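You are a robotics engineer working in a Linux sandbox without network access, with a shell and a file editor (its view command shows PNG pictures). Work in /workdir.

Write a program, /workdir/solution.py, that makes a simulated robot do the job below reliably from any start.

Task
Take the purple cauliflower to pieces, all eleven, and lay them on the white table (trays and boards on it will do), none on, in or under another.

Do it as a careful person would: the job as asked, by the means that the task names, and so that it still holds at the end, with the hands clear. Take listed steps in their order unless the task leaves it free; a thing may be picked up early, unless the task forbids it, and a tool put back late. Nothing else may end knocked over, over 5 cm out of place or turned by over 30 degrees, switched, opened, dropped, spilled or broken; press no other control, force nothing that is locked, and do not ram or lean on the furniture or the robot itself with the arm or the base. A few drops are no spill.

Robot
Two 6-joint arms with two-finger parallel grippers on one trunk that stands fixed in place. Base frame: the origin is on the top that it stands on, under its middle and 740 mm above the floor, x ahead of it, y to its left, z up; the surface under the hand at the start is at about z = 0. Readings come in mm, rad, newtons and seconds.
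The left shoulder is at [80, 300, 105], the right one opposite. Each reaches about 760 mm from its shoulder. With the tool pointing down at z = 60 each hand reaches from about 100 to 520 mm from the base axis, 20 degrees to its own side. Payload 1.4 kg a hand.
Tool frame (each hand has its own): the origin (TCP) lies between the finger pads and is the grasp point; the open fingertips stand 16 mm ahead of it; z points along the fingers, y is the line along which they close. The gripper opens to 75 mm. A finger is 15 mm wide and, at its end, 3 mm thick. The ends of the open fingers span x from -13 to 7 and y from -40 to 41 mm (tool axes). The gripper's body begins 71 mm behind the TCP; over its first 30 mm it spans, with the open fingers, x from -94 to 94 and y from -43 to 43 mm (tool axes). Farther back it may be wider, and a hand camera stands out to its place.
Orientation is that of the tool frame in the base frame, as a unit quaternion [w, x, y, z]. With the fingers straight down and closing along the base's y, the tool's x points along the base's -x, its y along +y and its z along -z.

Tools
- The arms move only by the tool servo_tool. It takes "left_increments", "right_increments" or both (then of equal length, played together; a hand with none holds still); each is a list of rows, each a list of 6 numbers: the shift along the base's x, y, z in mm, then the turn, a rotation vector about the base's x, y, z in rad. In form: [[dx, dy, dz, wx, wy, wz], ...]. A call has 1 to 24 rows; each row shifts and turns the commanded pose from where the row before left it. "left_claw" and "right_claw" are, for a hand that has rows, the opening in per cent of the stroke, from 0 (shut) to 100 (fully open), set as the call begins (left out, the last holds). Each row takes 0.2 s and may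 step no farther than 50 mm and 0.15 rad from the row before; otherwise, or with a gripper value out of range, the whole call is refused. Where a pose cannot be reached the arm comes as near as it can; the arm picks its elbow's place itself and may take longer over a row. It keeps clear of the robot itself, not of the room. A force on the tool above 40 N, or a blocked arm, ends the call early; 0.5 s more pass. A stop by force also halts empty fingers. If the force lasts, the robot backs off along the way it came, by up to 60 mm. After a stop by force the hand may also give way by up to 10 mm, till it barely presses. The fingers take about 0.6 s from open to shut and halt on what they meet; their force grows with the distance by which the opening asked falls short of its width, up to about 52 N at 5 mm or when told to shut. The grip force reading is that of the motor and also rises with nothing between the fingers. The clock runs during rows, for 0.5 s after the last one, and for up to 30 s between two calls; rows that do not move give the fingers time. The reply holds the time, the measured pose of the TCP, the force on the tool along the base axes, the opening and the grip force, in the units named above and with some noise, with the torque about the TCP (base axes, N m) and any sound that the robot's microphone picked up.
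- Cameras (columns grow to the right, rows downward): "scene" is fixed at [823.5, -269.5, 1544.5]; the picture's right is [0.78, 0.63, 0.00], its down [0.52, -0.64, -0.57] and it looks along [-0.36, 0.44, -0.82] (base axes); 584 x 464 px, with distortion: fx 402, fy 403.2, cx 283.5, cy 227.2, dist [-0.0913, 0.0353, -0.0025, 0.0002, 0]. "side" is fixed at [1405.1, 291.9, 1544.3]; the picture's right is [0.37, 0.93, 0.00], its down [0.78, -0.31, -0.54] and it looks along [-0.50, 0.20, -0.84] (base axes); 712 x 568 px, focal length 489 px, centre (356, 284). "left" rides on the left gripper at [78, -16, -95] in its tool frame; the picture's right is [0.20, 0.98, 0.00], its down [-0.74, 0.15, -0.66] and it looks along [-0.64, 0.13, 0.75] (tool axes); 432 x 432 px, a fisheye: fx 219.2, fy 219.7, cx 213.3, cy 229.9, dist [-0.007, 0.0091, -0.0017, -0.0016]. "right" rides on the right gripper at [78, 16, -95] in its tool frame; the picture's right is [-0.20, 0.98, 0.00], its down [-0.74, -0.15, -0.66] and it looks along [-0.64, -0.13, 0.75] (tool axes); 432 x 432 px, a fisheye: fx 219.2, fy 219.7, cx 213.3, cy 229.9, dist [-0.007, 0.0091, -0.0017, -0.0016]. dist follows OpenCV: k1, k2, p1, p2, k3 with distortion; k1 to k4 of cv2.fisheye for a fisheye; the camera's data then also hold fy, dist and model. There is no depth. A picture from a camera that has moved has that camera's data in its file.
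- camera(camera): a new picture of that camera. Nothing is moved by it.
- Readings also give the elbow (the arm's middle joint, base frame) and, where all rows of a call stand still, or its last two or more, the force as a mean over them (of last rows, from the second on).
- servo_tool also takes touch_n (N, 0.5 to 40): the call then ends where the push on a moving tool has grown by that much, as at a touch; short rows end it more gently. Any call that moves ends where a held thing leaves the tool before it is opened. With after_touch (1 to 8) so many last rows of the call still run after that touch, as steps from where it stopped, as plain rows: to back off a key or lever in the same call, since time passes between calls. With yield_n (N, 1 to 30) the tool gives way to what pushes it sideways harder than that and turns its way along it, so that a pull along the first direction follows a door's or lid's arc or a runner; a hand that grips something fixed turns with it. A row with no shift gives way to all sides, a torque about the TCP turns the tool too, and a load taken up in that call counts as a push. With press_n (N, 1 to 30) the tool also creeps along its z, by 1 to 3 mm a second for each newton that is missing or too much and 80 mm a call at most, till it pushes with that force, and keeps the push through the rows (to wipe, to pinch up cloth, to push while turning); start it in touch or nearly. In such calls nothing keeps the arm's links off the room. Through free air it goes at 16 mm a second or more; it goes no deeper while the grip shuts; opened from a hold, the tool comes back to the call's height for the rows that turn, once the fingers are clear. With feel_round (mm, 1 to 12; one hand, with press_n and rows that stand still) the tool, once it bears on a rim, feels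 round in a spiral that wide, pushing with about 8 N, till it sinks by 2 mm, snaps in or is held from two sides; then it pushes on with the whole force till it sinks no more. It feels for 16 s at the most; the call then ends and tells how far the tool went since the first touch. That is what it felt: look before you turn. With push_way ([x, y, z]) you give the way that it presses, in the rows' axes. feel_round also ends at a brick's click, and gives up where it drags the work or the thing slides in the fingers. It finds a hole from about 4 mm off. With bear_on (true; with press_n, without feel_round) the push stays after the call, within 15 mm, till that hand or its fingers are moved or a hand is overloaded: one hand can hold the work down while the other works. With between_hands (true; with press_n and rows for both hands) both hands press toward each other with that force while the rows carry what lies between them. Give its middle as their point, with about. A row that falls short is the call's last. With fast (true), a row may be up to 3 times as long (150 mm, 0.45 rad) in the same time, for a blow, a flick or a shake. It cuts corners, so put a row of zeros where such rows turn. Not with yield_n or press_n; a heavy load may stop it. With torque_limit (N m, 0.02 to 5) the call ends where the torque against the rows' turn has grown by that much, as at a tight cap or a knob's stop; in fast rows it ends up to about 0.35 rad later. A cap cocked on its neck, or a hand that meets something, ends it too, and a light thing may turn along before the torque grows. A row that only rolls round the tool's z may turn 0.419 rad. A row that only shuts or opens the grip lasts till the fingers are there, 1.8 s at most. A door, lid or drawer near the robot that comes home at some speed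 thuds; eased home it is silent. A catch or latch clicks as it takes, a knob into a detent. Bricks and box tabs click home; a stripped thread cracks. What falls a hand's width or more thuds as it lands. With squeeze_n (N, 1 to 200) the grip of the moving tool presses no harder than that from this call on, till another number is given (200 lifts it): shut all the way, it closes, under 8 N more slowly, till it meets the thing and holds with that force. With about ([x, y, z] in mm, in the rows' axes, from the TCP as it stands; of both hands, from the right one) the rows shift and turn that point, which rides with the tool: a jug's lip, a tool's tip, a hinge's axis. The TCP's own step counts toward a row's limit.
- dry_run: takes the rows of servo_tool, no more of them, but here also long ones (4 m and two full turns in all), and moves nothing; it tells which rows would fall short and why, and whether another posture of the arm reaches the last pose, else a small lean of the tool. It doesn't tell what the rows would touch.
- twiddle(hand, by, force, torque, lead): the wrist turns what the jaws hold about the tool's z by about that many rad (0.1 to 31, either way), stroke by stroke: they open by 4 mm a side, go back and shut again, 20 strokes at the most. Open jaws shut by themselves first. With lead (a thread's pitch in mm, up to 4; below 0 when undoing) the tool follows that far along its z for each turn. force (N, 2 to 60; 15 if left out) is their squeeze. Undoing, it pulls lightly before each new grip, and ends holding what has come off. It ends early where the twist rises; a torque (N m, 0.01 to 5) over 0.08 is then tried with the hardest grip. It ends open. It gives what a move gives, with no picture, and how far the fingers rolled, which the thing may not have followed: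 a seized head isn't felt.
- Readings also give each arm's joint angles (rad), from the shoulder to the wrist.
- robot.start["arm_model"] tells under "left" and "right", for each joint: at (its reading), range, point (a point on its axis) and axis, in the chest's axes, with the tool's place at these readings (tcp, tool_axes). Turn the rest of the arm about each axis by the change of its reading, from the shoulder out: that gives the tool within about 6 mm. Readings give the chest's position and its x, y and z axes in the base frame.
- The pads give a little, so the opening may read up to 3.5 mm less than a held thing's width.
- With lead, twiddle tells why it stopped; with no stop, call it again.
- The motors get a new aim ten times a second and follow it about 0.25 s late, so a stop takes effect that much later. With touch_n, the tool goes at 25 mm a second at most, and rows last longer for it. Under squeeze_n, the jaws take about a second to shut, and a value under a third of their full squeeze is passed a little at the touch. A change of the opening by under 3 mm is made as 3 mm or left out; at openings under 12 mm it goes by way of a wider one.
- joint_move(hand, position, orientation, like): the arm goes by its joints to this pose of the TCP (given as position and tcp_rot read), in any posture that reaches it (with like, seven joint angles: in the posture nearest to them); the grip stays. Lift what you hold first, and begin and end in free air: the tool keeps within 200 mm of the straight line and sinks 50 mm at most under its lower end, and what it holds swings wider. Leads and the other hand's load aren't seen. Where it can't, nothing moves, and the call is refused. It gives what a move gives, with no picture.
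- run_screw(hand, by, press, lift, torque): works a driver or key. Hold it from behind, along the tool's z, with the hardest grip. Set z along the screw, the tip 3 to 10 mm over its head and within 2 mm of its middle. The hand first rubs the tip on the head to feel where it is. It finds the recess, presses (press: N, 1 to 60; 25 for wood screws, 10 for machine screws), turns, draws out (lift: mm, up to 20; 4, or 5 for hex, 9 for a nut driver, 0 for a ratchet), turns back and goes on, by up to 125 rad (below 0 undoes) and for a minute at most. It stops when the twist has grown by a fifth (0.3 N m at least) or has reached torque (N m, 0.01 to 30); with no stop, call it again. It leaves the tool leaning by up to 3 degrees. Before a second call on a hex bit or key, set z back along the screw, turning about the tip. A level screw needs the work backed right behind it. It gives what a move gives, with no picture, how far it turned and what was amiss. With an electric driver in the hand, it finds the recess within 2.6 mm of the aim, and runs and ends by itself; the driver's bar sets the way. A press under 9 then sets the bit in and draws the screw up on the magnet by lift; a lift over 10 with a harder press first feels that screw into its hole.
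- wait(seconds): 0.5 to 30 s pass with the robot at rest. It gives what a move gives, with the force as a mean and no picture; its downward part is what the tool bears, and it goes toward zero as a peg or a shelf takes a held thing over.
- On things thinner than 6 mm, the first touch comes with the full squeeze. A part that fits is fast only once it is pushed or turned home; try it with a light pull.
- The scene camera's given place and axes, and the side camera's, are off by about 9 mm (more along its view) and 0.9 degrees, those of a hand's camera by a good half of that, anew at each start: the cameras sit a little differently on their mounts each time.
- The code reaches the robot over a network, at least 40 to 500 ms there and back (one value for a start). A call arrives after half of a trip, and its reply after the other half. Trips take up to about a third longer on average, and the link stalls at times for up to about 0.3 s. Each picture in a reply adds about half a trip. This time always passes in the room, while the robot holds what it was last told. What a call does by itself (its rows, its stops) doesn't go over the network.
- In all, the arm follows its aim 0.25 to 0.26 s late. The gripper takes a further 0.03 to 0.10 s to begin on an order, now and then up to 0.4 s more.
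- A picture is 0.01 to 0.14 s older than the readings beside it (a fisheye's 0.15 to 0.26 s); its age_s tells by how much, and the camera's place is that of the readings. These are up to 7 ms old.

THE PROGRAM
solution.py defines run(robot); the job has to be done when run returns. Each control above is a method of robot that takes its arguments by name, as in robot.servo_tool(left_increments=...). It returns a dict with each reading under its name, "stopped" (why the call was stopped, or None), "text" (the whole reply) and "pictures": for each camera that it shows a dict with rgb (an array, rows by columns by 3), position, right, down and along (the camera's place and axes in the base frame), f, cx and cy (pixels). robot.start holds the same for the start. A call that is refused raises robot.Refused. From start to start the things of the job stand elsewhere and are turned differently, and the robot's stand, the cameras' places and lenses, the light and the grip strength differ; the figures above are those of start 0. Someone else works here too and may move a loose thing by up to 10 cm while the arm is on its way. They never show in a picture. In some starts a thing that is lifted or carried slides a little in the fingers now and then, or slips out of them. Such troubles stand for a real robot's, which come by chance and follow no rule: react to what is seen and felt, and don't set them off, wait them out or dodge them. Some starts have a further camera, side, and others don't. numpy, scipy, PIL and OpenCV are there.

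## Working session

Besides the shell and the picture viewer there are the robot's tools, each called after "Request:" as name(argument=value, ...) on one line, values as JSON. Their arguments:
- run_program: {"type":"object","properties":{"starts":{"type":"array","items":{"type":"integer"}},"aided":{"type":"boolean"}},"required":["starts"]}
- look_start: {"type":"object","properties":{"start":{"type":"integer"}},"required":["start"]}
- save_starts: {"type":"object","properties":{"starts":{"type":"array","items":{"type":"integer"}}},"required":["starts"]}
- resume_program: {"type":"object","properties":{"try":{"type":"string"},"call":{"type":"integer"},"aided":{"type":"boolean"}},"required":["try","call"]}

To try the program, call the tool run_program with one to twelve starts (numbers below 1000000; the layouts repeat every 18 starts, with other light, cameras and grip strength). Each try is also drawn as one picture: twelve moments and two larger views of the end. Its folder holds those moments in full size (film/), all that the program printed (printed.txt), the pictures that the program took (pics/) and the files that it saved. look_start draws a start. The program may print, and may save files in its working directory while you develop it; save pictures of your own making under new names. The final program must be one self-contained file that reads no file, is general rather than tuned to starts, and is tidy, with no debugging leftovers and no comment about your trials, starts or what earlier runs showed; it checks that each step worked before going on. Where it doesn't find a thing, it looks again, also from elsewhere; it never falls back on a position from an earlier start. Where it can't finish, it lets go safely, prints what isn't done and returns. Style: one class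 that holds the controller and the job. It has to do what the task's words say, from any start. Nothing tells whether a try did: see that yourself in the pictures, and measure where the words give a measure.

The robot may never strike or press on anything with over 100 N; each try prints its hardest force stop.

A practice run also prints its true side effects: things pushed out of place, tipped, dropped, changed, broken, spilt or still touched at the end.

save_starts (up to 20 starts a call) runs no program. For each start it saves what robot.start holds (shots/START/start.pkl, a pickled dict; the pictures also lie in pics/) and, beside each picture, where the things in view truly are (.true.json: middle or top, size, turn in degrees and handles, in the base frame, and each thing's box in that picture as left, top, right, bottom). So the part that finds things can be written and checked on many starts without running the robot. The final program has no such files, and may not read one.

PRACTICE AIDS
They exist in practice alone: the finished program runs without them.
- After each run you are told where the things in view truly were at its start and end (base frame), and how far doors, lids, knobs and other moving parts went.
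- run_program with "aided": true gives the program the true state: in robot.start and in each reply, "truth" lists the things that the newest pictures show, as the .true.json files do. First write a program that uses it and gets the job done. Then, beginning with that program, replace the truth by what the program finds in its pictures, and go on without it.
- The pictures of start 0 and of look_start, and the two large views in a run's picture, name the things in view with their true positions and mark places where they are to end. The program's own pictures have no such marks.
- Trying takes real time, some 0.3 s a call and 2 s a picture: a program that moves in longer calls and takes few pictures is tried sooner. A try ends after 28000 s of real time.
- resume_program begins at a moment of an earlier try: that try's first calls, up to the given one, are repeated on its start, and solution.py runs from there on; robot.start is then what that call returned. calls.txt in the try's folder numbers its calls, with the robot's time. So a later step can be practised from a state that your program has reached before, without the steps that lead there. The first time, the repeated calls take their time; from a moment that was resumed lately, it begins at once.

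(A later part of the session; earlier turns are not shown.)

View /workdir/tmp/o.png

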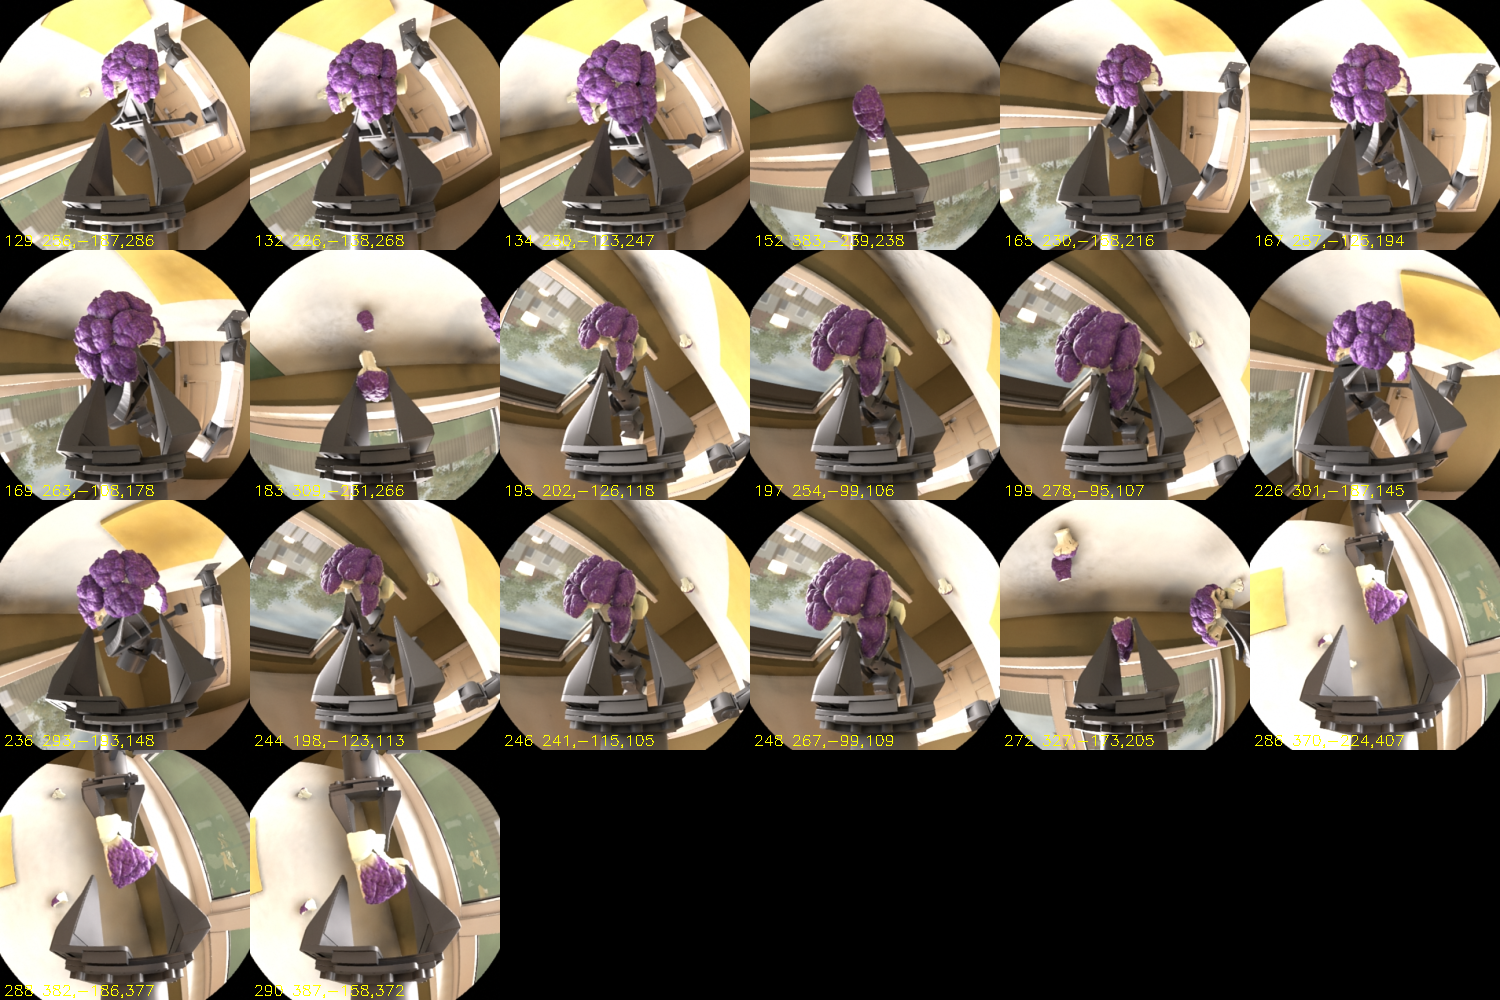

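Request:
run_program(starts=[163,164,165,166,167,168,169,170,171,172,173,174])

```text
start 163: the program ran to its end; ended at 871 s after 423 calls; force stops 0; side effects: none; picture: runs/187_start163/film.png
truly, at the start (base frame, mm): white table top [345.0, -31.0, 0.0], turned 90.0 degrees; purple cauliflower middle [187.0, -32.0, 31.0], turned 87.0 degrees; purple floret middle [191.0, 30.0, 30.0], turned 87.0 degrees; purple floret middle [191.0, 19.0, 55.0], turned 87.0 degrees; purple floret middle [189.0, -7.0, 71.0], turned 87.0 degrees; purple floret middle [213.0, -5.0, 56.0], turned 87.0 degrees; purple floret middle [194.0, -34.0, 67.0], turned 87.0 degrees; purple floret middle [221.0, -35.0, 38.0], turned 87.0 degrees; purple floret middle [189.0, -52.0, 55.0], turned 87.0 degrees; purple floret middle [208.0, -52.0, 35.0], turned 87.0 degrees; crank knob middle [305.0, -250.0, -222.0], turned 90.0 degrees; yellow parts board middle [206.0, -12.0, 6.0], turned -93.0 degrees; grinding ring middle [310.0, 195.0, -231.0], turned -90.0 degrees; blue parts board middle [305.0, -165.0, -244.0], turned -90.0 degrees; bearing wheel middle [220.0, 195.0, -233.0], turned -90.0 degrees; blue parts board middle [305.0, 115.0, -231.0], turned -90.0 degrees
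truly, at the end (base frame, mm): white table top [345.0, -31.0, 0.0], turned 90.0 degrees; purple cauliflower middle [352.0, 240.0, 9.0], turned -22.0 degrees; purple floret middle [253.0, -52.0, 34.0], turned -171.0 degrees; purple floret middle [508.0, -262.0, 27.0], turned -72.0 degrees; purple floret middle [332.0, 8.0, 26.0], turned -145.0 degrees; purple floret middle [281.0, 134.0, 27.0], turned 136.0 degrees; purple floret middle [414.0, -54.0, 17.0], turned -92.0 degrees; purple floret middle [462.0, 37.0, 13.0], turned -144.0 degrees; purple floret middle [375.0, -247.0, 20.0], turned -70.0 degrees; purple floret middle [265.0, -220.0, 13.0], turned -48.0 degrees; purple floret middle [415.0, -163.0, 14.0], turned 165.0 degrees; purple floret middle [569.0, -159.0, 20.0], turned 32.0 degrees; yellow parts board middle [206.0, -12.0, 6.0], turned -93.0 degrees
truly, parts that move: window handle turns from 0 (shut) to 90 (open) degrees: 0 at the start, 0 to 0 on the way, 0 at the end

start 164: the program ran to its end; ended at 1239 s after 571 calls; force stops 0; side effects: none; picture: runs/187_start164/film.png
truly, at the start (base frame, mm): white table top [345.0, -31.0, 0.0], turned 90.0 degrees; purple cauliflower middle [202.0, -36.0, 31.0], turned 114.0 degrees; purple floret middle [177.0, 21.0, 30.0], turned 114.0 degrees; purple floret middle [183.0, 11.0, 55.0], turned 114.0 degrees; purple floret middle [204.0, 20.0, 33.0], turned 114.0 degrees; purple floret middle [193.0, -13.0, 71.0], turned 114.0 degrees; purple floret middle [213.0, 0.0, 56.0], turned 114.0 degrees; purple floret middle [228.0, 3.0, 32.0], turned 114.0 degrees; purple floret middle [210.0, -35.0, 67.0], turned 114.0 degrees; purple floret middle [234.0, -23.0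, 38.0], turned 114.0 degrees; purple floret middle [213.0, -52.0, 55.0], turned 114.0 degrees; purple floret middle [231.0, -44.0, 35.0], turned 114.0 degrees; yellow parts board middle [210.0, -9.0, 6.0], turned -66.0 degrees
truly, at the end (base frame, mm): white table top [345.0, -31.0, 0.0], turned 90.0 degrees; purple cauliflower middle [311.0, 255.0, 9.0], turned -19.0 degrees; purple floret middle [228.0, -51.0, 34.0], turned -162.0 degrees; purple floret middle [365.0, -227.0, 14.0], turned -144.0 degrees; purple floret middle [387.0, -15.0, 26.0], turned -151.0 degrees; purple floret middle [426.0, 292.0, 14.0], turned -170.0 degrees; purple floret middle [310.0, -164.0, 16.0], turned -101.0 degrees; purple floret middle [509.0, -40.0, 27.0], turned 26.0 degrees; purple floret middle [481.0, -219.0, 20.0], turned -74.0 degrees; purple floret middle [426.0, -129.0, 13.0], turned -33.0 degrees; purple floret middle [548.0, -134.0, 14.0], turned -68.0 degrees; purple floret middle [591.0, -130.0, 12.0], turned 166.0 degrees; yellow parts board middle [210.0, -9.0, 6.0], turned -66.0 degrees
truly, parts that move: window handle turns from 0 (shut) to 90 (open) degrees: 0 at the start, 0 to 0 on the way, 0 at the end
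Trouble: the grip is too shallow
Trouble: the floret does not come off
Trouble: the floret does not come off
Trouble: the floret does not come off
Trouble: the floret slipped out of the fingers
Trouble: the head is not as it was

start 165: the program ran to its end; ended at 978 s after 474 calls; force stops 0; side effects: none; picture: runs/187_start165/film.png
truly, at the start (base frame, mm): white table top [345.0, 69.0, 0.0], turned 90.0 degrees; purple cauliflower middle [195.0, 64.0, 31.0], turned 93.0 degrees; purple floret middle [192.0, 126.0, 30.0], turned 93.0 degrees; purple floret middle [194.0, 115.0, 55.0], turned 93.0 degrees; purple floret middle [194.0, 89.0, 71.0], turned 93.0 degrees; purple floret middle [218.0, 93.0, 56.0], turned 93.0 degrees; purple floret middle [233.0, 90.0, 32.0], turned 93.0 degrees; purple floret middle [203.0, 62.0, 67.0], turned 93.0 degrees; purple floret middle [229.0, 64.0, 38.0], turned 93.0 degrees; purple floret middle [199.0, 44.0, 55.0], turned 93.0 degrees; purple floret middle [218.0, 46.0, 35.0], turned 93.0 degrees; yellow parts board middle [212.0, 85.0, 6.0], turned -87.0 degrees; vinegar cruet middle [275.0, -690.0, 46.0], turned 90.0 degrees
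truly, at the end (base frame, mm): white table top [345.0, 69.0, 0.0], turned 90.0 degrees; purple cauliflower middle [492.0, 216.0, 9.0], turned -20.0 degrees; purple floret middle [182.0, 11.0, 34.0], turned -153.0 degrees; purple floret middle [410.0, -242.0, 15.0], turned 10.0 degrees; purple floret middle [376.0, 179.0, 27.0], turned 153.0 degrees; purple floret middle [293.0, -135.0, 16.0], turned -94.0 degrees; purple floret middle [489.0, -36.0, 13.0], turned -148.0 degrees; purple floret middle [472.0, -254.0, 20.0], turned -84.0 degrees; purple floret middle [448.0, -147.0, 13.0], turned -44.0 degrees; purple floret middle [578.0, -223.0, 14.0], turned -67.0 degrees; purple floret middle [571.0, -186.0, 12.0], turned -86.0 degrees; yellow parts board middle [212.0, 85.0, 6.0], turned -87.0 degrees; vinegar cruet middle [275.0, -690.0, 46.0], turned 90.0 degrees
truly, parts that move: window handle turns from 0 (shut) to 90 (open) degrees: 0 at the start, 0 to 0 on the way, 0 at the end
Trouble: the floret slipped out of the fingers
Trouble: the floret slipped out of the fingers
Trouble: the floret slipped out of the fingers

start 166: the program ran to its end; ended at 903 s after 421 calls; force stops 0; side effects: none; picture: runs/187_start166/film.png
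truly, at the start (base frame, mm): white table top [345.0, -31.0, 0.0], turned 90.0 degrees; purple cauliflower middle [179.0, -9.0, 31.0], turned 85.0 degrees; purple floret middle [184.0, 53.0, 30.0], turned 85.0 degrees; purple floret middle [184.0, 41.0, 55.0], turned 85.0 degrees; purple floret middle [207.0, 39.0, 33.0], turned 85.0 degrees; purple floret middle [181.0, 16.0, 71.0], turned 85.0 degrees; purple floret middle [205.0, 17.0, 56.0], turned 85.0 degrees; purple floret middle [220.0, 12.0, 32.0], turned 85.0 degrees; purple floret middle [186.0, -12.0, 67.0], turned 85.0 degrees; purple floret middle [213.0, -13.0, 38.0], turned 85.0 degrees; purple floret middle [180.0, -29.0, 55.0], turned 85.0 degrees; purple floret middle [199.0, -30.0, 35.0], turned 85.0 degrees; yellow parts board middle [198.0, 10.0, 6.0], turned -95.0 degrees
truly, at the end (base frame, mm): white table top [345.0, -31.0, 0.0], turned 90.0 degrees; purple cauliflower middle [409.0, 229.0, 9.0], turned -20.0 degrees; purple floret middle [139.0, 68.0, 34.0], turned -148.0 degrees; purple floret middle [562.0, -230.0, 27.0], turned -64.0 degrees; purple floret middle [234.0, 48.0, 38.0], turned -126.0 degrees; purple floret middle [301.0, 156.0, 27.0], turned 143.0 degrees; purple floret middle [335.0, -78.0, 16.0], turned -90.0 degrees; purple floret middle [477.0, -17.0, 27.0], turned 34.0 degrees; purple floret middle [420.0, -254.0, 20.0], turned -73.0 degrees; purple floret middle [461.0, -139.0, 13.0], turned -34.0 degrees; purple floret middle [301.0, -227.0, 14.0], turned 135.0 degrees; purple floret middle [238.0, -70.0, 32.0], turned 62.0 degrees; yellow parts board middle [198.0, 10.0, 6.0], turned -95.0 degrees
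truly, parts that move: window handle turns from 0 (shut) to 90 (open) degrees: 0 at the start, 0 to 0 on the way, 0 at the end

start 167: the program ran to its end; ended at 1091 s after 524 calls; force stops 0; side effects: none; picture: runs/187_start167/film.png
truly, at the start (base frame, mm): white table top [345.0, -131.0, 0.0], turned 90.0 degrees; purple cauliflower middle [193.0, -142.0, 31.0], turned 93.0 degrees; purple floret middle [189.0, -81.0, 30.0], turned 93.0 degrees; purple floret middle [192.0, -92.0, 55.0], turned 93.0 degrees; purple floret middle [215.0, -91.0, 33.0], turned 93.0 degrees; purple floret middle [192.0, -118.0, 71.0], turned 93.0 degrees; purple floret middle [216.0, -113.0, 56.0], turned 93.0 degrees; purple floret middle [231.0, -116.0, 32.0], turned 93.0 degrees; purple floret middle [200.0, -144.0, 67.0], turned 93.0 degrees; purple floret middle [227.0, -142.0, 38.0], turned 93.0 degrees; purple floret middle [197.0, -162.0, 55.0], turned 93.0 degrees; purple floret middle [216.0, -161.0, 35.0], turned 93.0 degrees; yellow parts board middle [210.0, -121.0, 6.0], turned -87.0 degrees; blue parts board middle [305.0, -265.0, -244.0], turned -90.0 degrees
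truly, at the end (base frame, mm): white table top [345.0, -131.0, 0.0], turned 90.0 degrees; purple cauliflower middle [341.0, 224.0, 9.0], turned -19.0 degrees; purple floret middle [230.0, -79.0, 34.0], turned -169.0 degrees; purple floret middle [360.0, -206.0, 15.0], turned -108.0 degrees; purple floret middle [326.0, -29.0, 26.0], turned -146.0 degrees; purple floret middle [463.0, 267.0, 14.0], turned 165.0 degrees; purple floret middle [471.0, 14.0, 16.0], turned -86.0 degrees; purple floret middle [251.0, -198.0, 25.0], turned -160.0 degrees; purple floret middle [434.0, -250.0, 20.0], turned -76.0 degrees; purple floret middle [510.0, -97.0, 13.0], turned -38.0 degrees; purple floret middle [523.0, -208.0, 14.0], turned 149.0 degrees; purple floret middle [434.0, -85.0, 20.0], turned 45.0 degrees; yellow parts board middle [210.0, -121.0, 6.0], turned -87.0 degrees
truly, parts that move: window handle turns from 0 (shut) to 90 (open) degrees: 0 at the start, 0 to 0 on the way, 0 at the end; brown mailer right outer wall turns from 90 (shut) to 0 (open) degrees: 0 at the start, 0 to 0 on the way, 0 at the end; brown mailer left outer wall turns from 90 (shut) to 0 (open) degrees: 0 at the start, 0 to 0 on the way, 0 at the end
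Trouble: the floret does not come off
Trouble: the floret does not come off

start 168: the program ran to its end; ended at 1264 s after 588 calls; force stops 0; side effects: none; picture: runs/187_start168/film.png
truly, at the start (base frame, mm): white table top [345.0, -31.0, 0.0], turned 90.0 degrees; purple cauliflower middle [203.0, 1.0, 31.0], turned 100.0 degrees; purple floret middle [195.0, 51.0, 55.0], turned 100.0 degrees; purple floret middle [218.0, 54.0, 33.0], turned 100.0 degrees; purple floret middle [199.0, 25.0, 71.0], turned 100.0 degrees; purple floret middle [222.0, 33.0, 56.0], turned 100.0 degrees; purple floret middle [237.0, 32.0, 32.0], turned 100.0 degrees; purple floret middle [210.0, 0.0, 67.0], turned 100.0 degrees; purple floret middle [237.0, 6.0, 38.0], turned 100.0 degrees; purple floret middle [209.0, -18.0, 55.0], turned 100.0 degrees; purple floret middle [228.0, -14.0, 35.0], turned 100.0 degrees; yellow parts board middle [217.0, 24.0, 6.0], turned -80.0 degrees
truly, at the end (base frame, mm): white table top [345.0, -31.0, 0.0], turned 90.0 degrees; purple cauliflower middle [450.0, 215.0, 9.0], turned -19.0 degrees; purple floret middle [207.0, -14.0, 34.0], turned -161.0 degrees; purple floret middle [356.0, -223.0, 14.0], turned 128.0 degrees; purple floret middle [370.0, -31.0, 26.0], turned -148.0 degrees; purple floret middle [345.0, 170.0, 27.0], turned 144.0 degrees; purple floret middle [218.0, -237.0, 13.0], turned -173.0 degrees; purple floret middle [475.0, -232.0, 20.0], turned -88.0 degrees; purple floret middle [459.0, -73.0, 13.0], turned -34.0 degrees; purple floret middle [376.0, -147.0, 14.0], turned -54.0 degrees; purple floret middle [555.0, -157.0, 20.0], turned 25.0 degrees; yellow parts board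 middle [217.0, 24.0, 6.0], turned -80.0 degrees
Trouble: no free way
Trouble: the fingers met nothing
Trouble: the arm did not arrive
Trouble: the head swings in the fingers
Trouble: a pose is out of reach

start 169: the program ran to its end; ended at 902 s after 429 calls; force stops 0; side effects: none; picture: runs/187_start169/film.png
truly, at the start (base frame, mm): white table top [345.0, 19.0, 0.0], turned 90.0 degrees; purple cauliflower middle [177.0, 43.0, 31.0], turned 83.0 degrees; purple floret middle [185.0, 105.0, 30.0], turned 83.0 degrees; purple floret middle [185.0, 94.0, 55.0], turned 83.0 degrees; purple floret middle [181.0, 68.0, 71.0], turned 83.0 degrees; purple floret middle [205.0, 69.0, 56.0], turned 83.0 degrees; purple floret middle [185.0, 40.0, 67.0], turned 83.0 degrees; purple floret middle [211.0, 38.0, 38.0], turned 83.0 degrees; purple floret middle [178.0, 23.0, 55.0], turned 83.0 degrees; purple floret middle [197.0, 21.0, 35.0], turned 83.0 degrees; yellow parts board middle [198.0, 62.0, 6.0], turned -97.0 degrees; grinding ring middle [310.0, 245.0, -231.0], turned -90.0 degrees; crank knob middle [305.0, -200.0, -222.0], turned 90.0 degrees; thumb nut middle [400.0, 160.0, -234.0], turned 90.0 degrees; feed paddle middle [310.0, 165.0, -231.0], turned -90.0 degrees; blue parts board middle [305.0, 165.0, -231.0], turned -90.0 degrees
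truly, at the end (base frame, mm): white table top [345.0, 19.0, 0.0], turned 90.0 degrees; purple cauliflower middle [438.0, 232.0, 9.0], turned -20.0 degrees; purple floret middle [164.0, 88.0, 34.0], turned -147.0 degrees; purple floret middle [560.0, -155.0, 14.0], turned 103.0 degrees; purple floret middle [235.0, 11.0, 38.0], turned -124.0 degrees; purple floret middle [281.0, 226.0, 14.0], turned 178.0 degrees; purple floret middle [355.0, -63.0, 16.0], turned -85.0 degrees; purple floret middle [487.0, -35.0, 12.0], turned 169.0 degrees; purple floret middle [476.0, -272.0, 14.0], turned 132.0 degrees; purple floret middle [438.0, -130.0, 13.0], turned -44.0 degrees; purple floret middle [348.0, -193.0, 14.0], turned 159.0 degrees; purple floret middle [237.0, -100.0, 20.0], turned 59.0 degrees; yellow parts board middle [198.0, 62.0, 6.0], turned -97.0 degrees
Trouble: no free way

start 170: the program ran to its end; ended at 1064 s after 488 calls; force stops 0; side effects: none; picture: runs/187_start170/film.png
truly, at the start (base frame, mm): white table top [345.0, -131.0, 0.0], turned 90.0 degrees; purple cauliflower middle [199.0, -155.0, 31.0], turned 91.0 degrees; purple floret middle [198.0, -93.0, 30.0], turned 91.0 degrees; purple floret middle [199.0, -104.0, 55.0], turned 91.0 degrees; purple floret middle [222.0, -104.0, 33.0], turned 91.0 degrees; purple floret middle [199.0, -130.0, 71.0], turned 91.0 degrees; purple floret middle [223.0, -126.0, 56.0], turned 91.0 degrees; purple floret middle [238.0, -129.0, 32.0], turned 91.0 degrees; purple floret middle [207.0, -157.0, 67.0], turned 91.0 degrees; purple floret middle [233.0, -155.0, 38.0], turned 91.0 degrees; purple floret middle [203.0, -174.0, 55.0], turned 91.0 degrees; purple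 floret middle [222.0, -174.0, 35.0], turned 91.0 degrees; yellow parts board middle [217.0, -134.0, 6.0], turned -89.0 degrees; crank knob middle [305.0, -350.0, -222.0], turned 90.0 degrees; green hopper middle [395.0, -240.0, -220.0], turned -90.0 degrees; blue parts board middle [305.0, -265.0, -244.0], turned -90.0 degrees
truly, at the end (base frame, mm): white table top [345.0, -131.0, 0.0], turned 90.0 degrees; purple cauliflower middle [366.0, -180.0, 8.0], turned -172.0 degrees; purple floret middle [557.0, 259.0, 22.0], turned -54.0 degrees; purple floret middle [435.0, 150.0, 27.0], turned -96.0 degrees; purple floret middle [153.0, 38.0, 16.0], turned 111.0 degrees; purple floret middle [457.0, 260.0, 13.0], turned -93.0 degrees; purple floret middle [496.0, 85.0, 16.0], turned -149.0 degrees; purple floret middle [187.0, 106.0, 27.0], turned 127.0 degrees; purple floret middle [354.0, 258.0, 20.0], turned -96.0 degrees; purple floret middle [266.0, 180.0, 13.0], turned -109.0 degrees; purple floret middle [538.0, 162.0, 21.0], turned -113.0 degrees; purple floret middle [340.0, -68.0, 20.0], turned 157.0 degrees; yellow parts board middle [217.0, -134.0, 6.0], turned -89.0 degrees
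Trouble: the floret slipped out of the fingers
Trouble: the head is not as it was

start 171: the program ran to its end; ended at 1093 s after 490 calls; force stops 0; side effects: none; picture: runs/187_start171/film.png
truly, at the start (base frame, mm): white table top [345.0, -31.0, 0.0], turned 90.0 degrees; purple cauliflower middle [183.0, -66.0, 31.0], turned 92.0 degrees; purple floret middle [181.0, -4.0, 30.0], turned 92.0 degrees; purple floret middle [183.0, -15.0, 55.0], turned 92.0 degrees; purple floret middle [183.0, -41.0, 71.0], turned 92.0 degrees; purple floret middle [222.0, -40.0, 32.0], turned 92.0 degrees; purple floret middle [191.0, -68.0, 67.0], turned 92.0 degrees; purple floret middle [187.0, -86.0, 55.0], turned 92.0 degrees; yellow parts board middle [200.0, -45.0, 6.0], turned -88.0 degrees; bearing wheel middle [220.0, 195.0, -233.0], turned -90.0 degrees; blue parts board middle [305.0, -165.0, -244.0], turned -90.0 degrees; blue parts board middle [305.0, 115.0, -231.0], turned -90.0 degrees; crank middle [210.0, -166.0, -228.0], turned -90.0 degrees
truly, at the end (base frame, mm): white table top [345.0, -31.0, 0.0], turned 90.0 degrees; purple cauliflower middle [327.0, 201.0, 9.0], turned -24.0 degrees; purple floret middle [192.0, 0.0, 34.0], turned -151.0 degrees; purple floret middle [370.0, -256.0, 27.0], turned -69.0 degrees; purple floret middle [245.0, -94.0, 38.0], turned -143.0 degrees; purple floret middle [462.0, 250.0, 14.0], turned -176.0 degrees; purple floret middle [360.0, -138.0, 16.0], turned -96.0 degrees; purple floret middle [497.0, -39.0, 13.0], turned -149.0 degrees; purple floret middle [463.0, -247.0, 20.0], turned -74.0 degrees; purple floret middle [242.0, -207.0, 13.0], turned -59.0 degrees; purple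 floret middle [512.0, -147.0, 14.0], turned 145.0 degrees; purple floret middle [585.0, -255.0, 20.0], turned 13.0 degrees; yellow parts board middle [200.0, -45.0, 6.0], turned -88.0 degrees
truly, parts that move: window handle turns from 0 (shut) to 90 (open) degrees: 0 at the start, 0 to 0 on the way, 0 at the end
Trouble: the floret does not come off
Trouble: the floret does not come off

start 172: the program ran to its end; ended at 883 s after 454 calls; force stops 0; side effects: none; picture: runs/187_start172/film.png
truly, at the start (base frame, mm): white table top [345.0, -31.0, 0.0], turned 90.0 degrees; purple cauliflower middle [195.0, -7.0, 31.0], turned 92.0 degrees; purple floret middle [195.0, 43.0, 55.0], turned 92.0 degrees; purple floret middle [217.0, 43.0, 33.0], turned 92.0 degrees; purple floret middle [195.0, 17.0, 71.0], turned 92.0 degrees; purple floret middle [218.0, 22.0, 56.0], turned 92.0 degrees; purple floret middle [234.0, 18.0, 32.0], turned 92.0 degrees; purple floret middle [202.0, -9.0, 67.0], turned 92.0 degrees; purple floret middle [229.0, -7.0, 38.0], turned 92.0 degrees; purple floret middle [199.0, -27.0, 55.0], turned 92.0 degrees; purple floret middle [218.0, -26.0, 35.0], turned 92.0 degrees; yellow parts board middle [212.0, 14.0, 6.0], turned -88.0 degrees
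truly, at the end (base frame, mm): white table top [345.0, -31.0, 0.0], turned 90.0 degrees; purple cauliflower middle [434.0, 247.0, 9.0], turned -13.0 degrees; purple floret middle [224.0, -50.0, 34.0], turned -171.0 degrees; purple floret middle [365.0, -237.0, 27.0], turned -65.0 degrees; purple floret middle [336.0, -39.0, 26.0], turned -149.0 degrees; purple floret middle [363.0, 138.0, 14.0], turned 165.0 degrees; purple floret middle [252.0, -190.0, 17.0], turned -107.0 degrees; purple floret middle [489.0, -38.0, 27.0], turned 23.0 degrees; purple floret middle [459.0, -252.0, 20.0], turned -74.0 degrees; purple floret middle [489.0, -126.0, 16.0], turned 157.0 degrees; purple floret middle [552.0, -234.0, 14.0], turned 142.0 degrees; purple floret middle [395.0, -146.0, 20.0], turned 34.0 degrees; yellow parts board middle [212.0, 14.0, 6.0], turned -88.0 degrees
truly, parts that move: window handle turns from 0 (shut) to 90 (open) degrees: 0 at the start, 0 to 0 on the way, 0 at the end
Trouble: no free way

start 173: the program ran to its end; ended at 1062 s after 470 calls; force stops 0; side effects: none; picture: runs/187_start173/film.png
truly, at the start (base frame, mm): white table top [345.0, 19.0, 0.0], turned 90.0 degrees; purple cauliflower middle [183.0, 55.0, 31.0], turned 78.0 degrees; purple floret middle [189.0, 79.0, 71.0], turned 78.0 degrees; purple floret middle [213.0, 77.0, 56.0], turned 78.0 degrees; purple floret middle [227.0, 70.0, 32.0], turned 78.0 degrees; purple floret middle [190.0, 51.0, 67.0], turned 78.0 degrees; purple floret middle [217.0, 46.0, 38.0], turned 78.0 degrees; purple floret middle [182.0, 35.0, 55.0], turned 78.0 degrees; purple floret middle [201.0, 31.0, 35.0], turned 78.0 degrees; yellow parts board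 middle [206.0, 71.0, 6.0], turned -102.0 degrees
truly, at the end (base frame, mm): white table top [345.0, 19.0, 0.0], turned 90.0 degrees; purple cauliflower middle [447.0, 220.0, 9.0], turned -22.0 degrees; purple floret middle [191.0, -95.0, 22.0], turned -170.0 degrees; purple floret middle [386.0, -229.0, 21.0], turned -49.0 degrees; purple floret middle [356.0, -21.0, 26.0], turned -149.0 degrees; purple floret middle [363.0, 126.0, 14.0], turned 143.0 degrees; purple floret middle [371.0, -130.0, 16.0], turned -103.0 degrees; purple floret middle [574.0, -234.0, 13.0], turned -177.0 degrees; purple floret middle [483.0, -278.0, 14.0], turned 126.0 degrees; purple floret middle [487.0, -37.0, 13.0], turned -34.0 degrees; purple floret middle [523.0, -147.0, 14.0], turned 156.0 degrees; purple floret middle [277.0, -181.0, 20.0], turned 38.0 degrees; yellow parts board middle [205.0, 71.0, 6.0], turned -102.0 degrees
truly, parts that move: window handle turns from 0 (shut) to 90 (open) degrees: 0 at the start, 0 to 0 on the way, 0 at the end
Trouble: the floret does not come off

start 174: the program ran to its end; ended at 986 s after 451 calls; force stops 0; side effects: none; picture: runs/187_start174/film.png
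truly, at the start (base frame, mm): white table top [331.0, 45.0, 0.0], turned -180.0 degrees; purple cauliflower middle [360.0, -97.0, 31.0], turned -171.0 degrees; purple floret middle [299.0, -107.0, 30.0], turned -171.0 degrees; purple floret middle [310.0, -104.0, 55.0], turned -171.0 degrees; purple floret middle [307.0, -81.0, 33.0], turned -171.0 degrees; purple floret middle [335.0, -101.0, 71.0], turned -171.0 degrees; purple floret middle [328.0, -78.0, 56.0], turned -171.0 degrees; purple floret middle [330.0, -62.0, 32.0], turned -171.0 degrees; purple floret middle [361.0, -90.0, 67.0], turned -171.0 degrees; purple floret middle [356.0, -63.0, 38.0], turned -171.0 degrees; purple floret middle [379.0, -91.0, 55.0], turned -171.0 degrees; purple floret middle [376.0, -72.0, 35.0], turned -171.0 degrees; yellow parts board middle [337.0, -83.0, 6.0], turned 9.0 degrees
truly, at the end (base frame, mm): white table top [331.0, 45.0, 0.0], turned -180.0 degrees; purple cauliflower middle [572.0, -218.0, 9.0], turned 177.0 degrees; purple floret middle [158.0, -14.0, 22.0], turned -106.0 degrees; purple floret middle [343.0, 259.0, 14.0], turned 84.0 degrees; purple floret middle [176.0, 117.0, 16.0], turned 115.0 degrees; purple floret middle [411.0, -242.0, 14.0], turned -160.0 degrees; purple floret middle [306.0, 142.0, 16.0], turned -156.0 degrees; purple floret middle [466.0, 7.0, 13.0], turned 139.0 degrees; purple floret middle [474.0, 216.0, 14.0], turned 106.0 degrees; purple floret middle [462.0, 126.0, 13.0], turned -88.0 degrees; purple floret middle [547.0, 211.0, 14.0], turned 128.0 degrees; purple floret middle [371.0, 60.0, 22.0], turned 108.0 degrees; yellow parts board middle [337.0, -83.0, 6.0], turned 9.0 degrees
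truly, parts that move: window handle turns from 0 (shut) to 90 (open) degrees: 0 at the start, 0 to 0 on the way, 0 at the end
Trouble: the floret slipped out of the fingers
Trouble: the arm did not arrive
```

```bash
cd /workdir; cmp solution.py dev/final_v9.py && echo same
```

```text
same
```

```bash
cd /workdir && python3 - <<'E'
import glob,cv2,numpy as np
rows=[]
for s in (164,165,168):
    fs=sorted(glob.glob(f'runs/187_start{s}/pics/*.png'))
    fs=[f for f in fs if f.endswith('right.png')][-2:]+[f for f in fs if f.endswith('left.png')][-1:]
    print(s,[f.split('/')[-1] for f in fs])
    ims=[cv2.resize(cv2.imread(f)[:300],(600,417),interpolation=cv2.INTER_CUBIC) for f in fs]
    for im,f in zip(ims,fs): cv2.putText(im,str(s)+' '+f.split('/')[-1][:5],(5,22),0,0.7,(0,0,255),2)
    rows.append(np.hstack(ims))
cv2.imwrite('tmp/end187.png',np.vstack(rows))
E
```

```text
164 ['624_right.png', '626_right.png', '629_left.png']
165 ['523_right.png', '525_right.png', '528_left.png']
168 ['633_right.png', '645_right.png', '636_left.png']
```

View /workdir/tmp/end187.png

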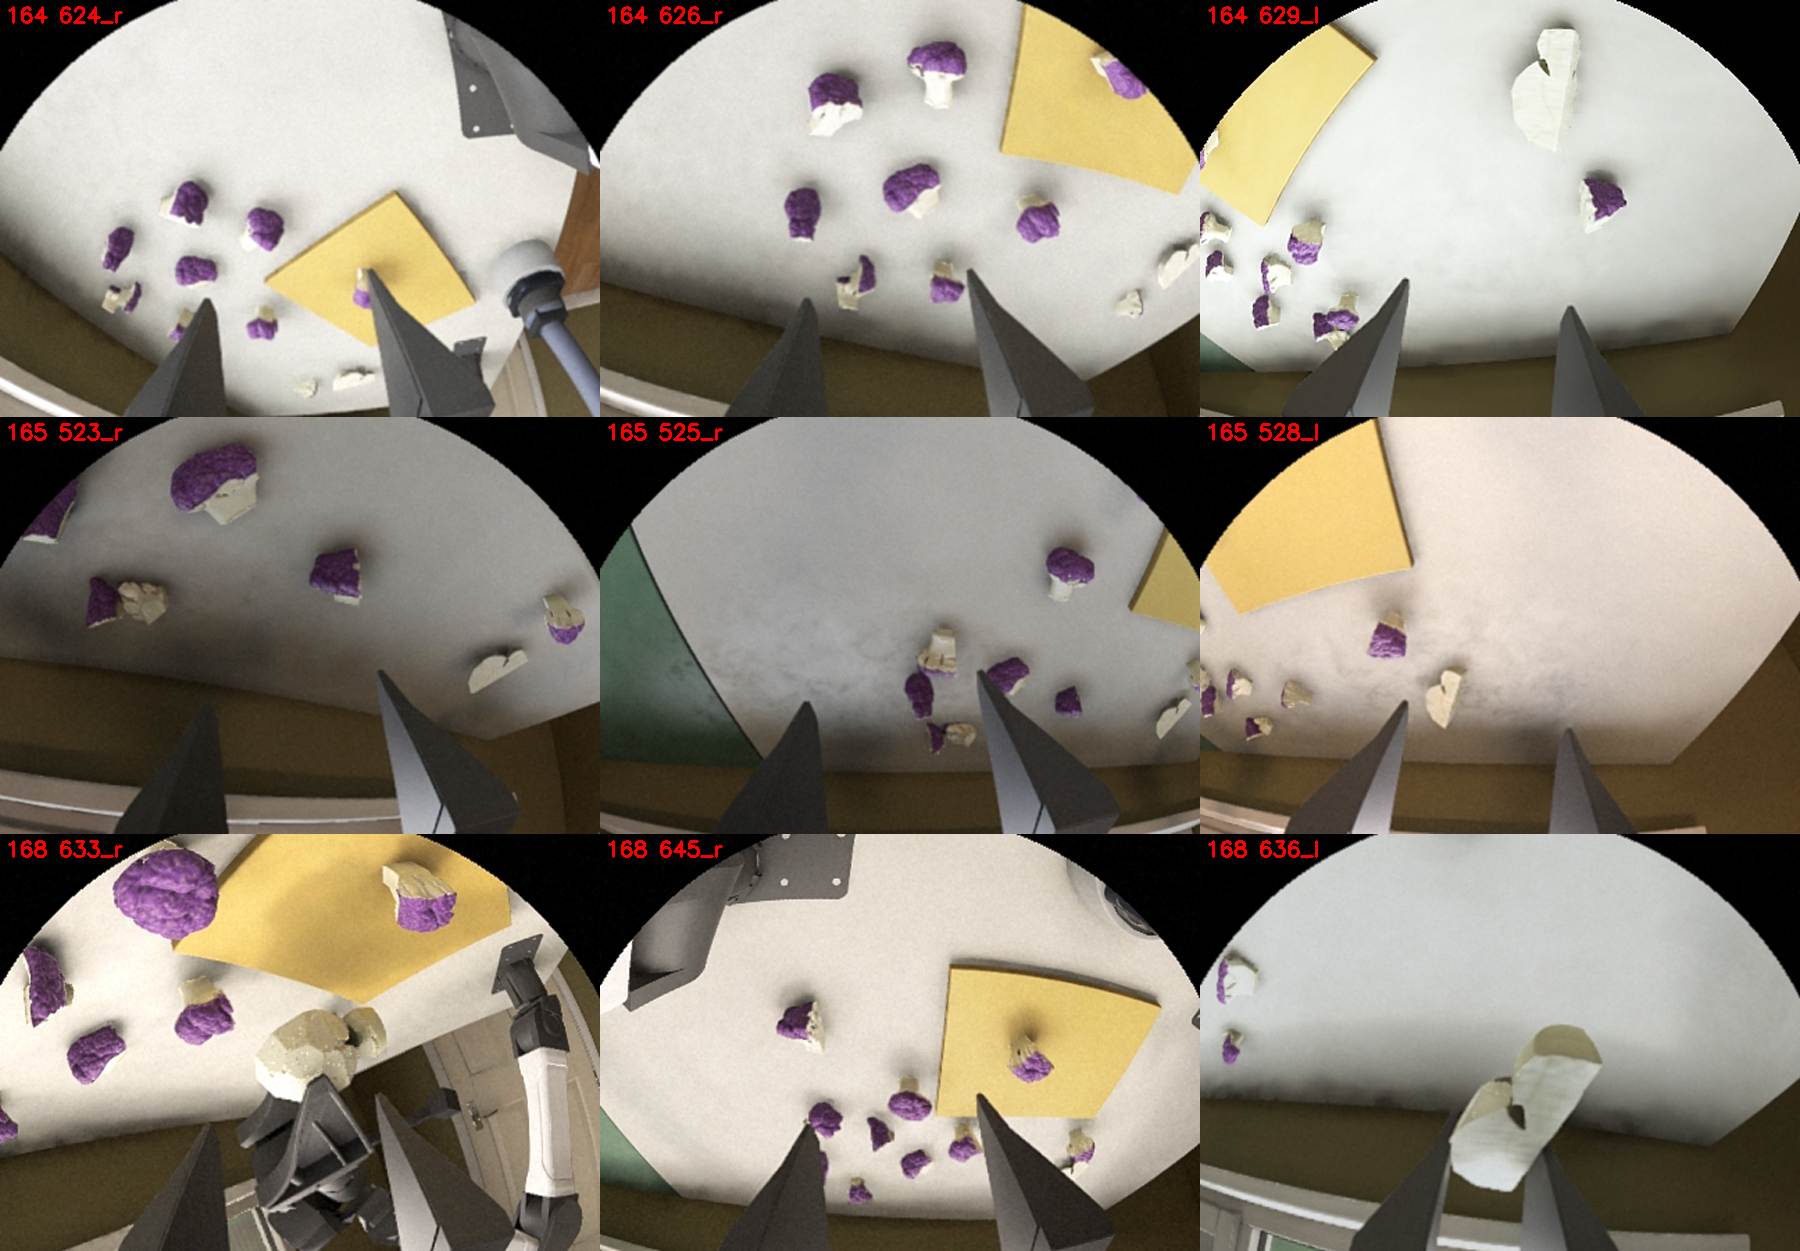

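```bash
cd /workdir && python3 - <<'E'
import glob,cv2,numpy as np
fs=sorted(glob.glob('runs/187_start165/pics/*.png'))[-9:]
ims=[cv2.resize(cv2.imread(f)[:290],(530,356),interpolation=cv2.INTER_CUBIC) for f in fs]
for im,f in zip(ims,fs): cv2.putText(im,f.split('/')[-1][:5],(5,22),0,0.7,(0,0,255),2)
cv2.imwrite('tmp/o.png',np.vstack([np.hstack(ims[i:i+3]) for i in range(0,9,3)]))
E
for s in $(seq 163 174); do echo "== $s: $(grep -v '^$' runs/187_start$s/printed.txt | tr '\n' '|' | cut -c1-400)"; done
```

```text
== 163: 
== 164: Trouble: the grip is too shallow|Trouble: the floret does not come off|Trouble: the floret does not come off|Trouble: the floret does not come off|Trouble: the floret slipped out of the fingers|Trouble: the head is not as it was|
== 165: Trouble: the floret slipped out of the fingers|Trouble: the floret slipped out of the fingers|Trouble: the floret slipped out of the fingers|
== 166: 
== 167: Trouble: the floret does not come off|Trouble: the floret does not come off|
== 168: Trouble: no free way|Trouble: the fingers met nothing|Trouble: the arm did not arrive|Trouble: the head swings in the fingers|Trouble: a pose is out of reach|
== 169: Trouble: no free way|
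== 170: Trouble: the floret slipped out of the fingers|Trouble: the head is not as it was|
== 171: Trouble: the floret does not come off|Trouble: the floret does not come off|
== 172: Trouble: no free way|
== 173: Trouble: the floret does not come off|
== 174: Trouble: the floret slipped out of the fingers|Trouble: the arm did not arrive|
```

View /workdir/tmp/o.png

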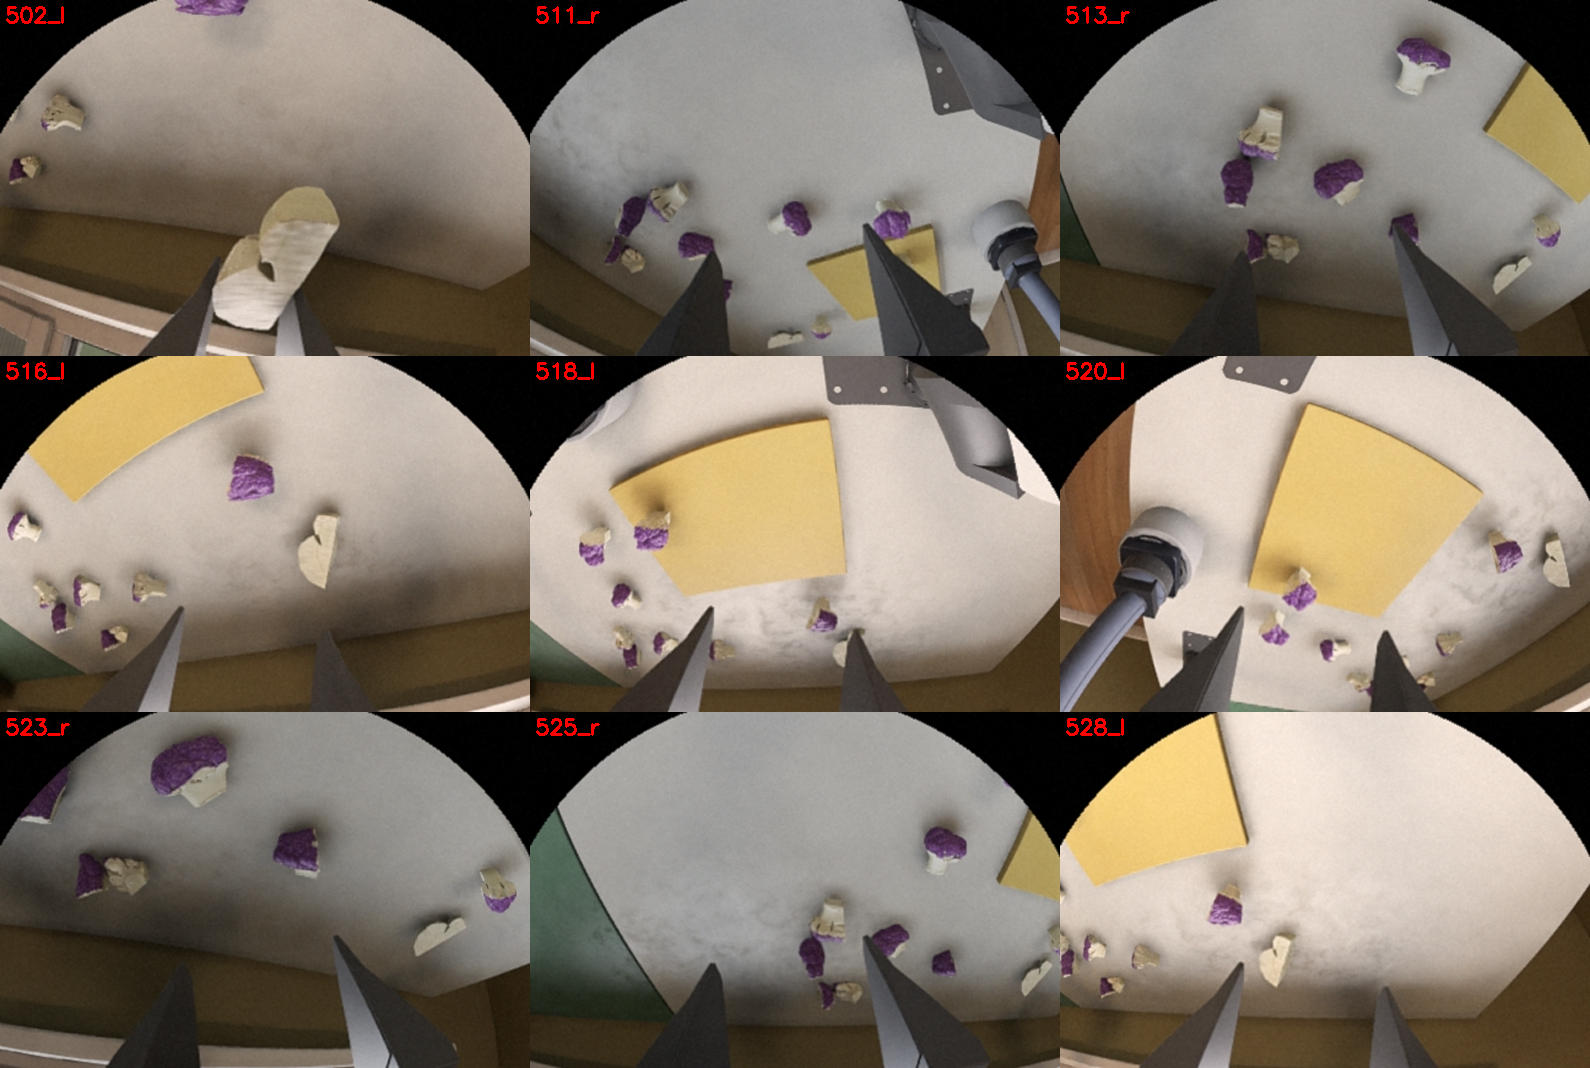

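```bash
cd /workdir && python3 - <<'E'
import glob,cv2,numpy as np
for out,runs in (('a',('187_start168','186_start152')),('b',('187_start164','187_start170','186_start156'))):
    blocks=[]
    for r in runs:
        fs=[f for f in sorted(glob.glob(f'runs/{r}/pics/*.png')) if f.endswith(('left.png','right.png'))][8:]
        ims=[]
        for f in fs:
            im=cv2.resize(cv2.imread(f)[:330],(112,86),interpolation=cv2.INTER_AREA)
            cv2.putText(im,f.split('/')[-1][:5],(1,10),0,0.33,(0,255,255),1);ims.append(im)
        head=0*ims[0];cv2.putText(head,r[-3:],(20,55),0,1,(255,255,255),2);ims=[head]+ims
        while len(ims)%16: ims.append(0*ims[0])
        blocks+= [np.hstack(ims[i:i+16]) for i in range(0,len(ims),16)]
    cv2.imwrite(f'tmp/s_{out}.png',np.vstack(blocks));print(np.vstack(blocks).shape)
E
```

```text
(1290, 1792, 3)
(1634, 1792, 3)
```

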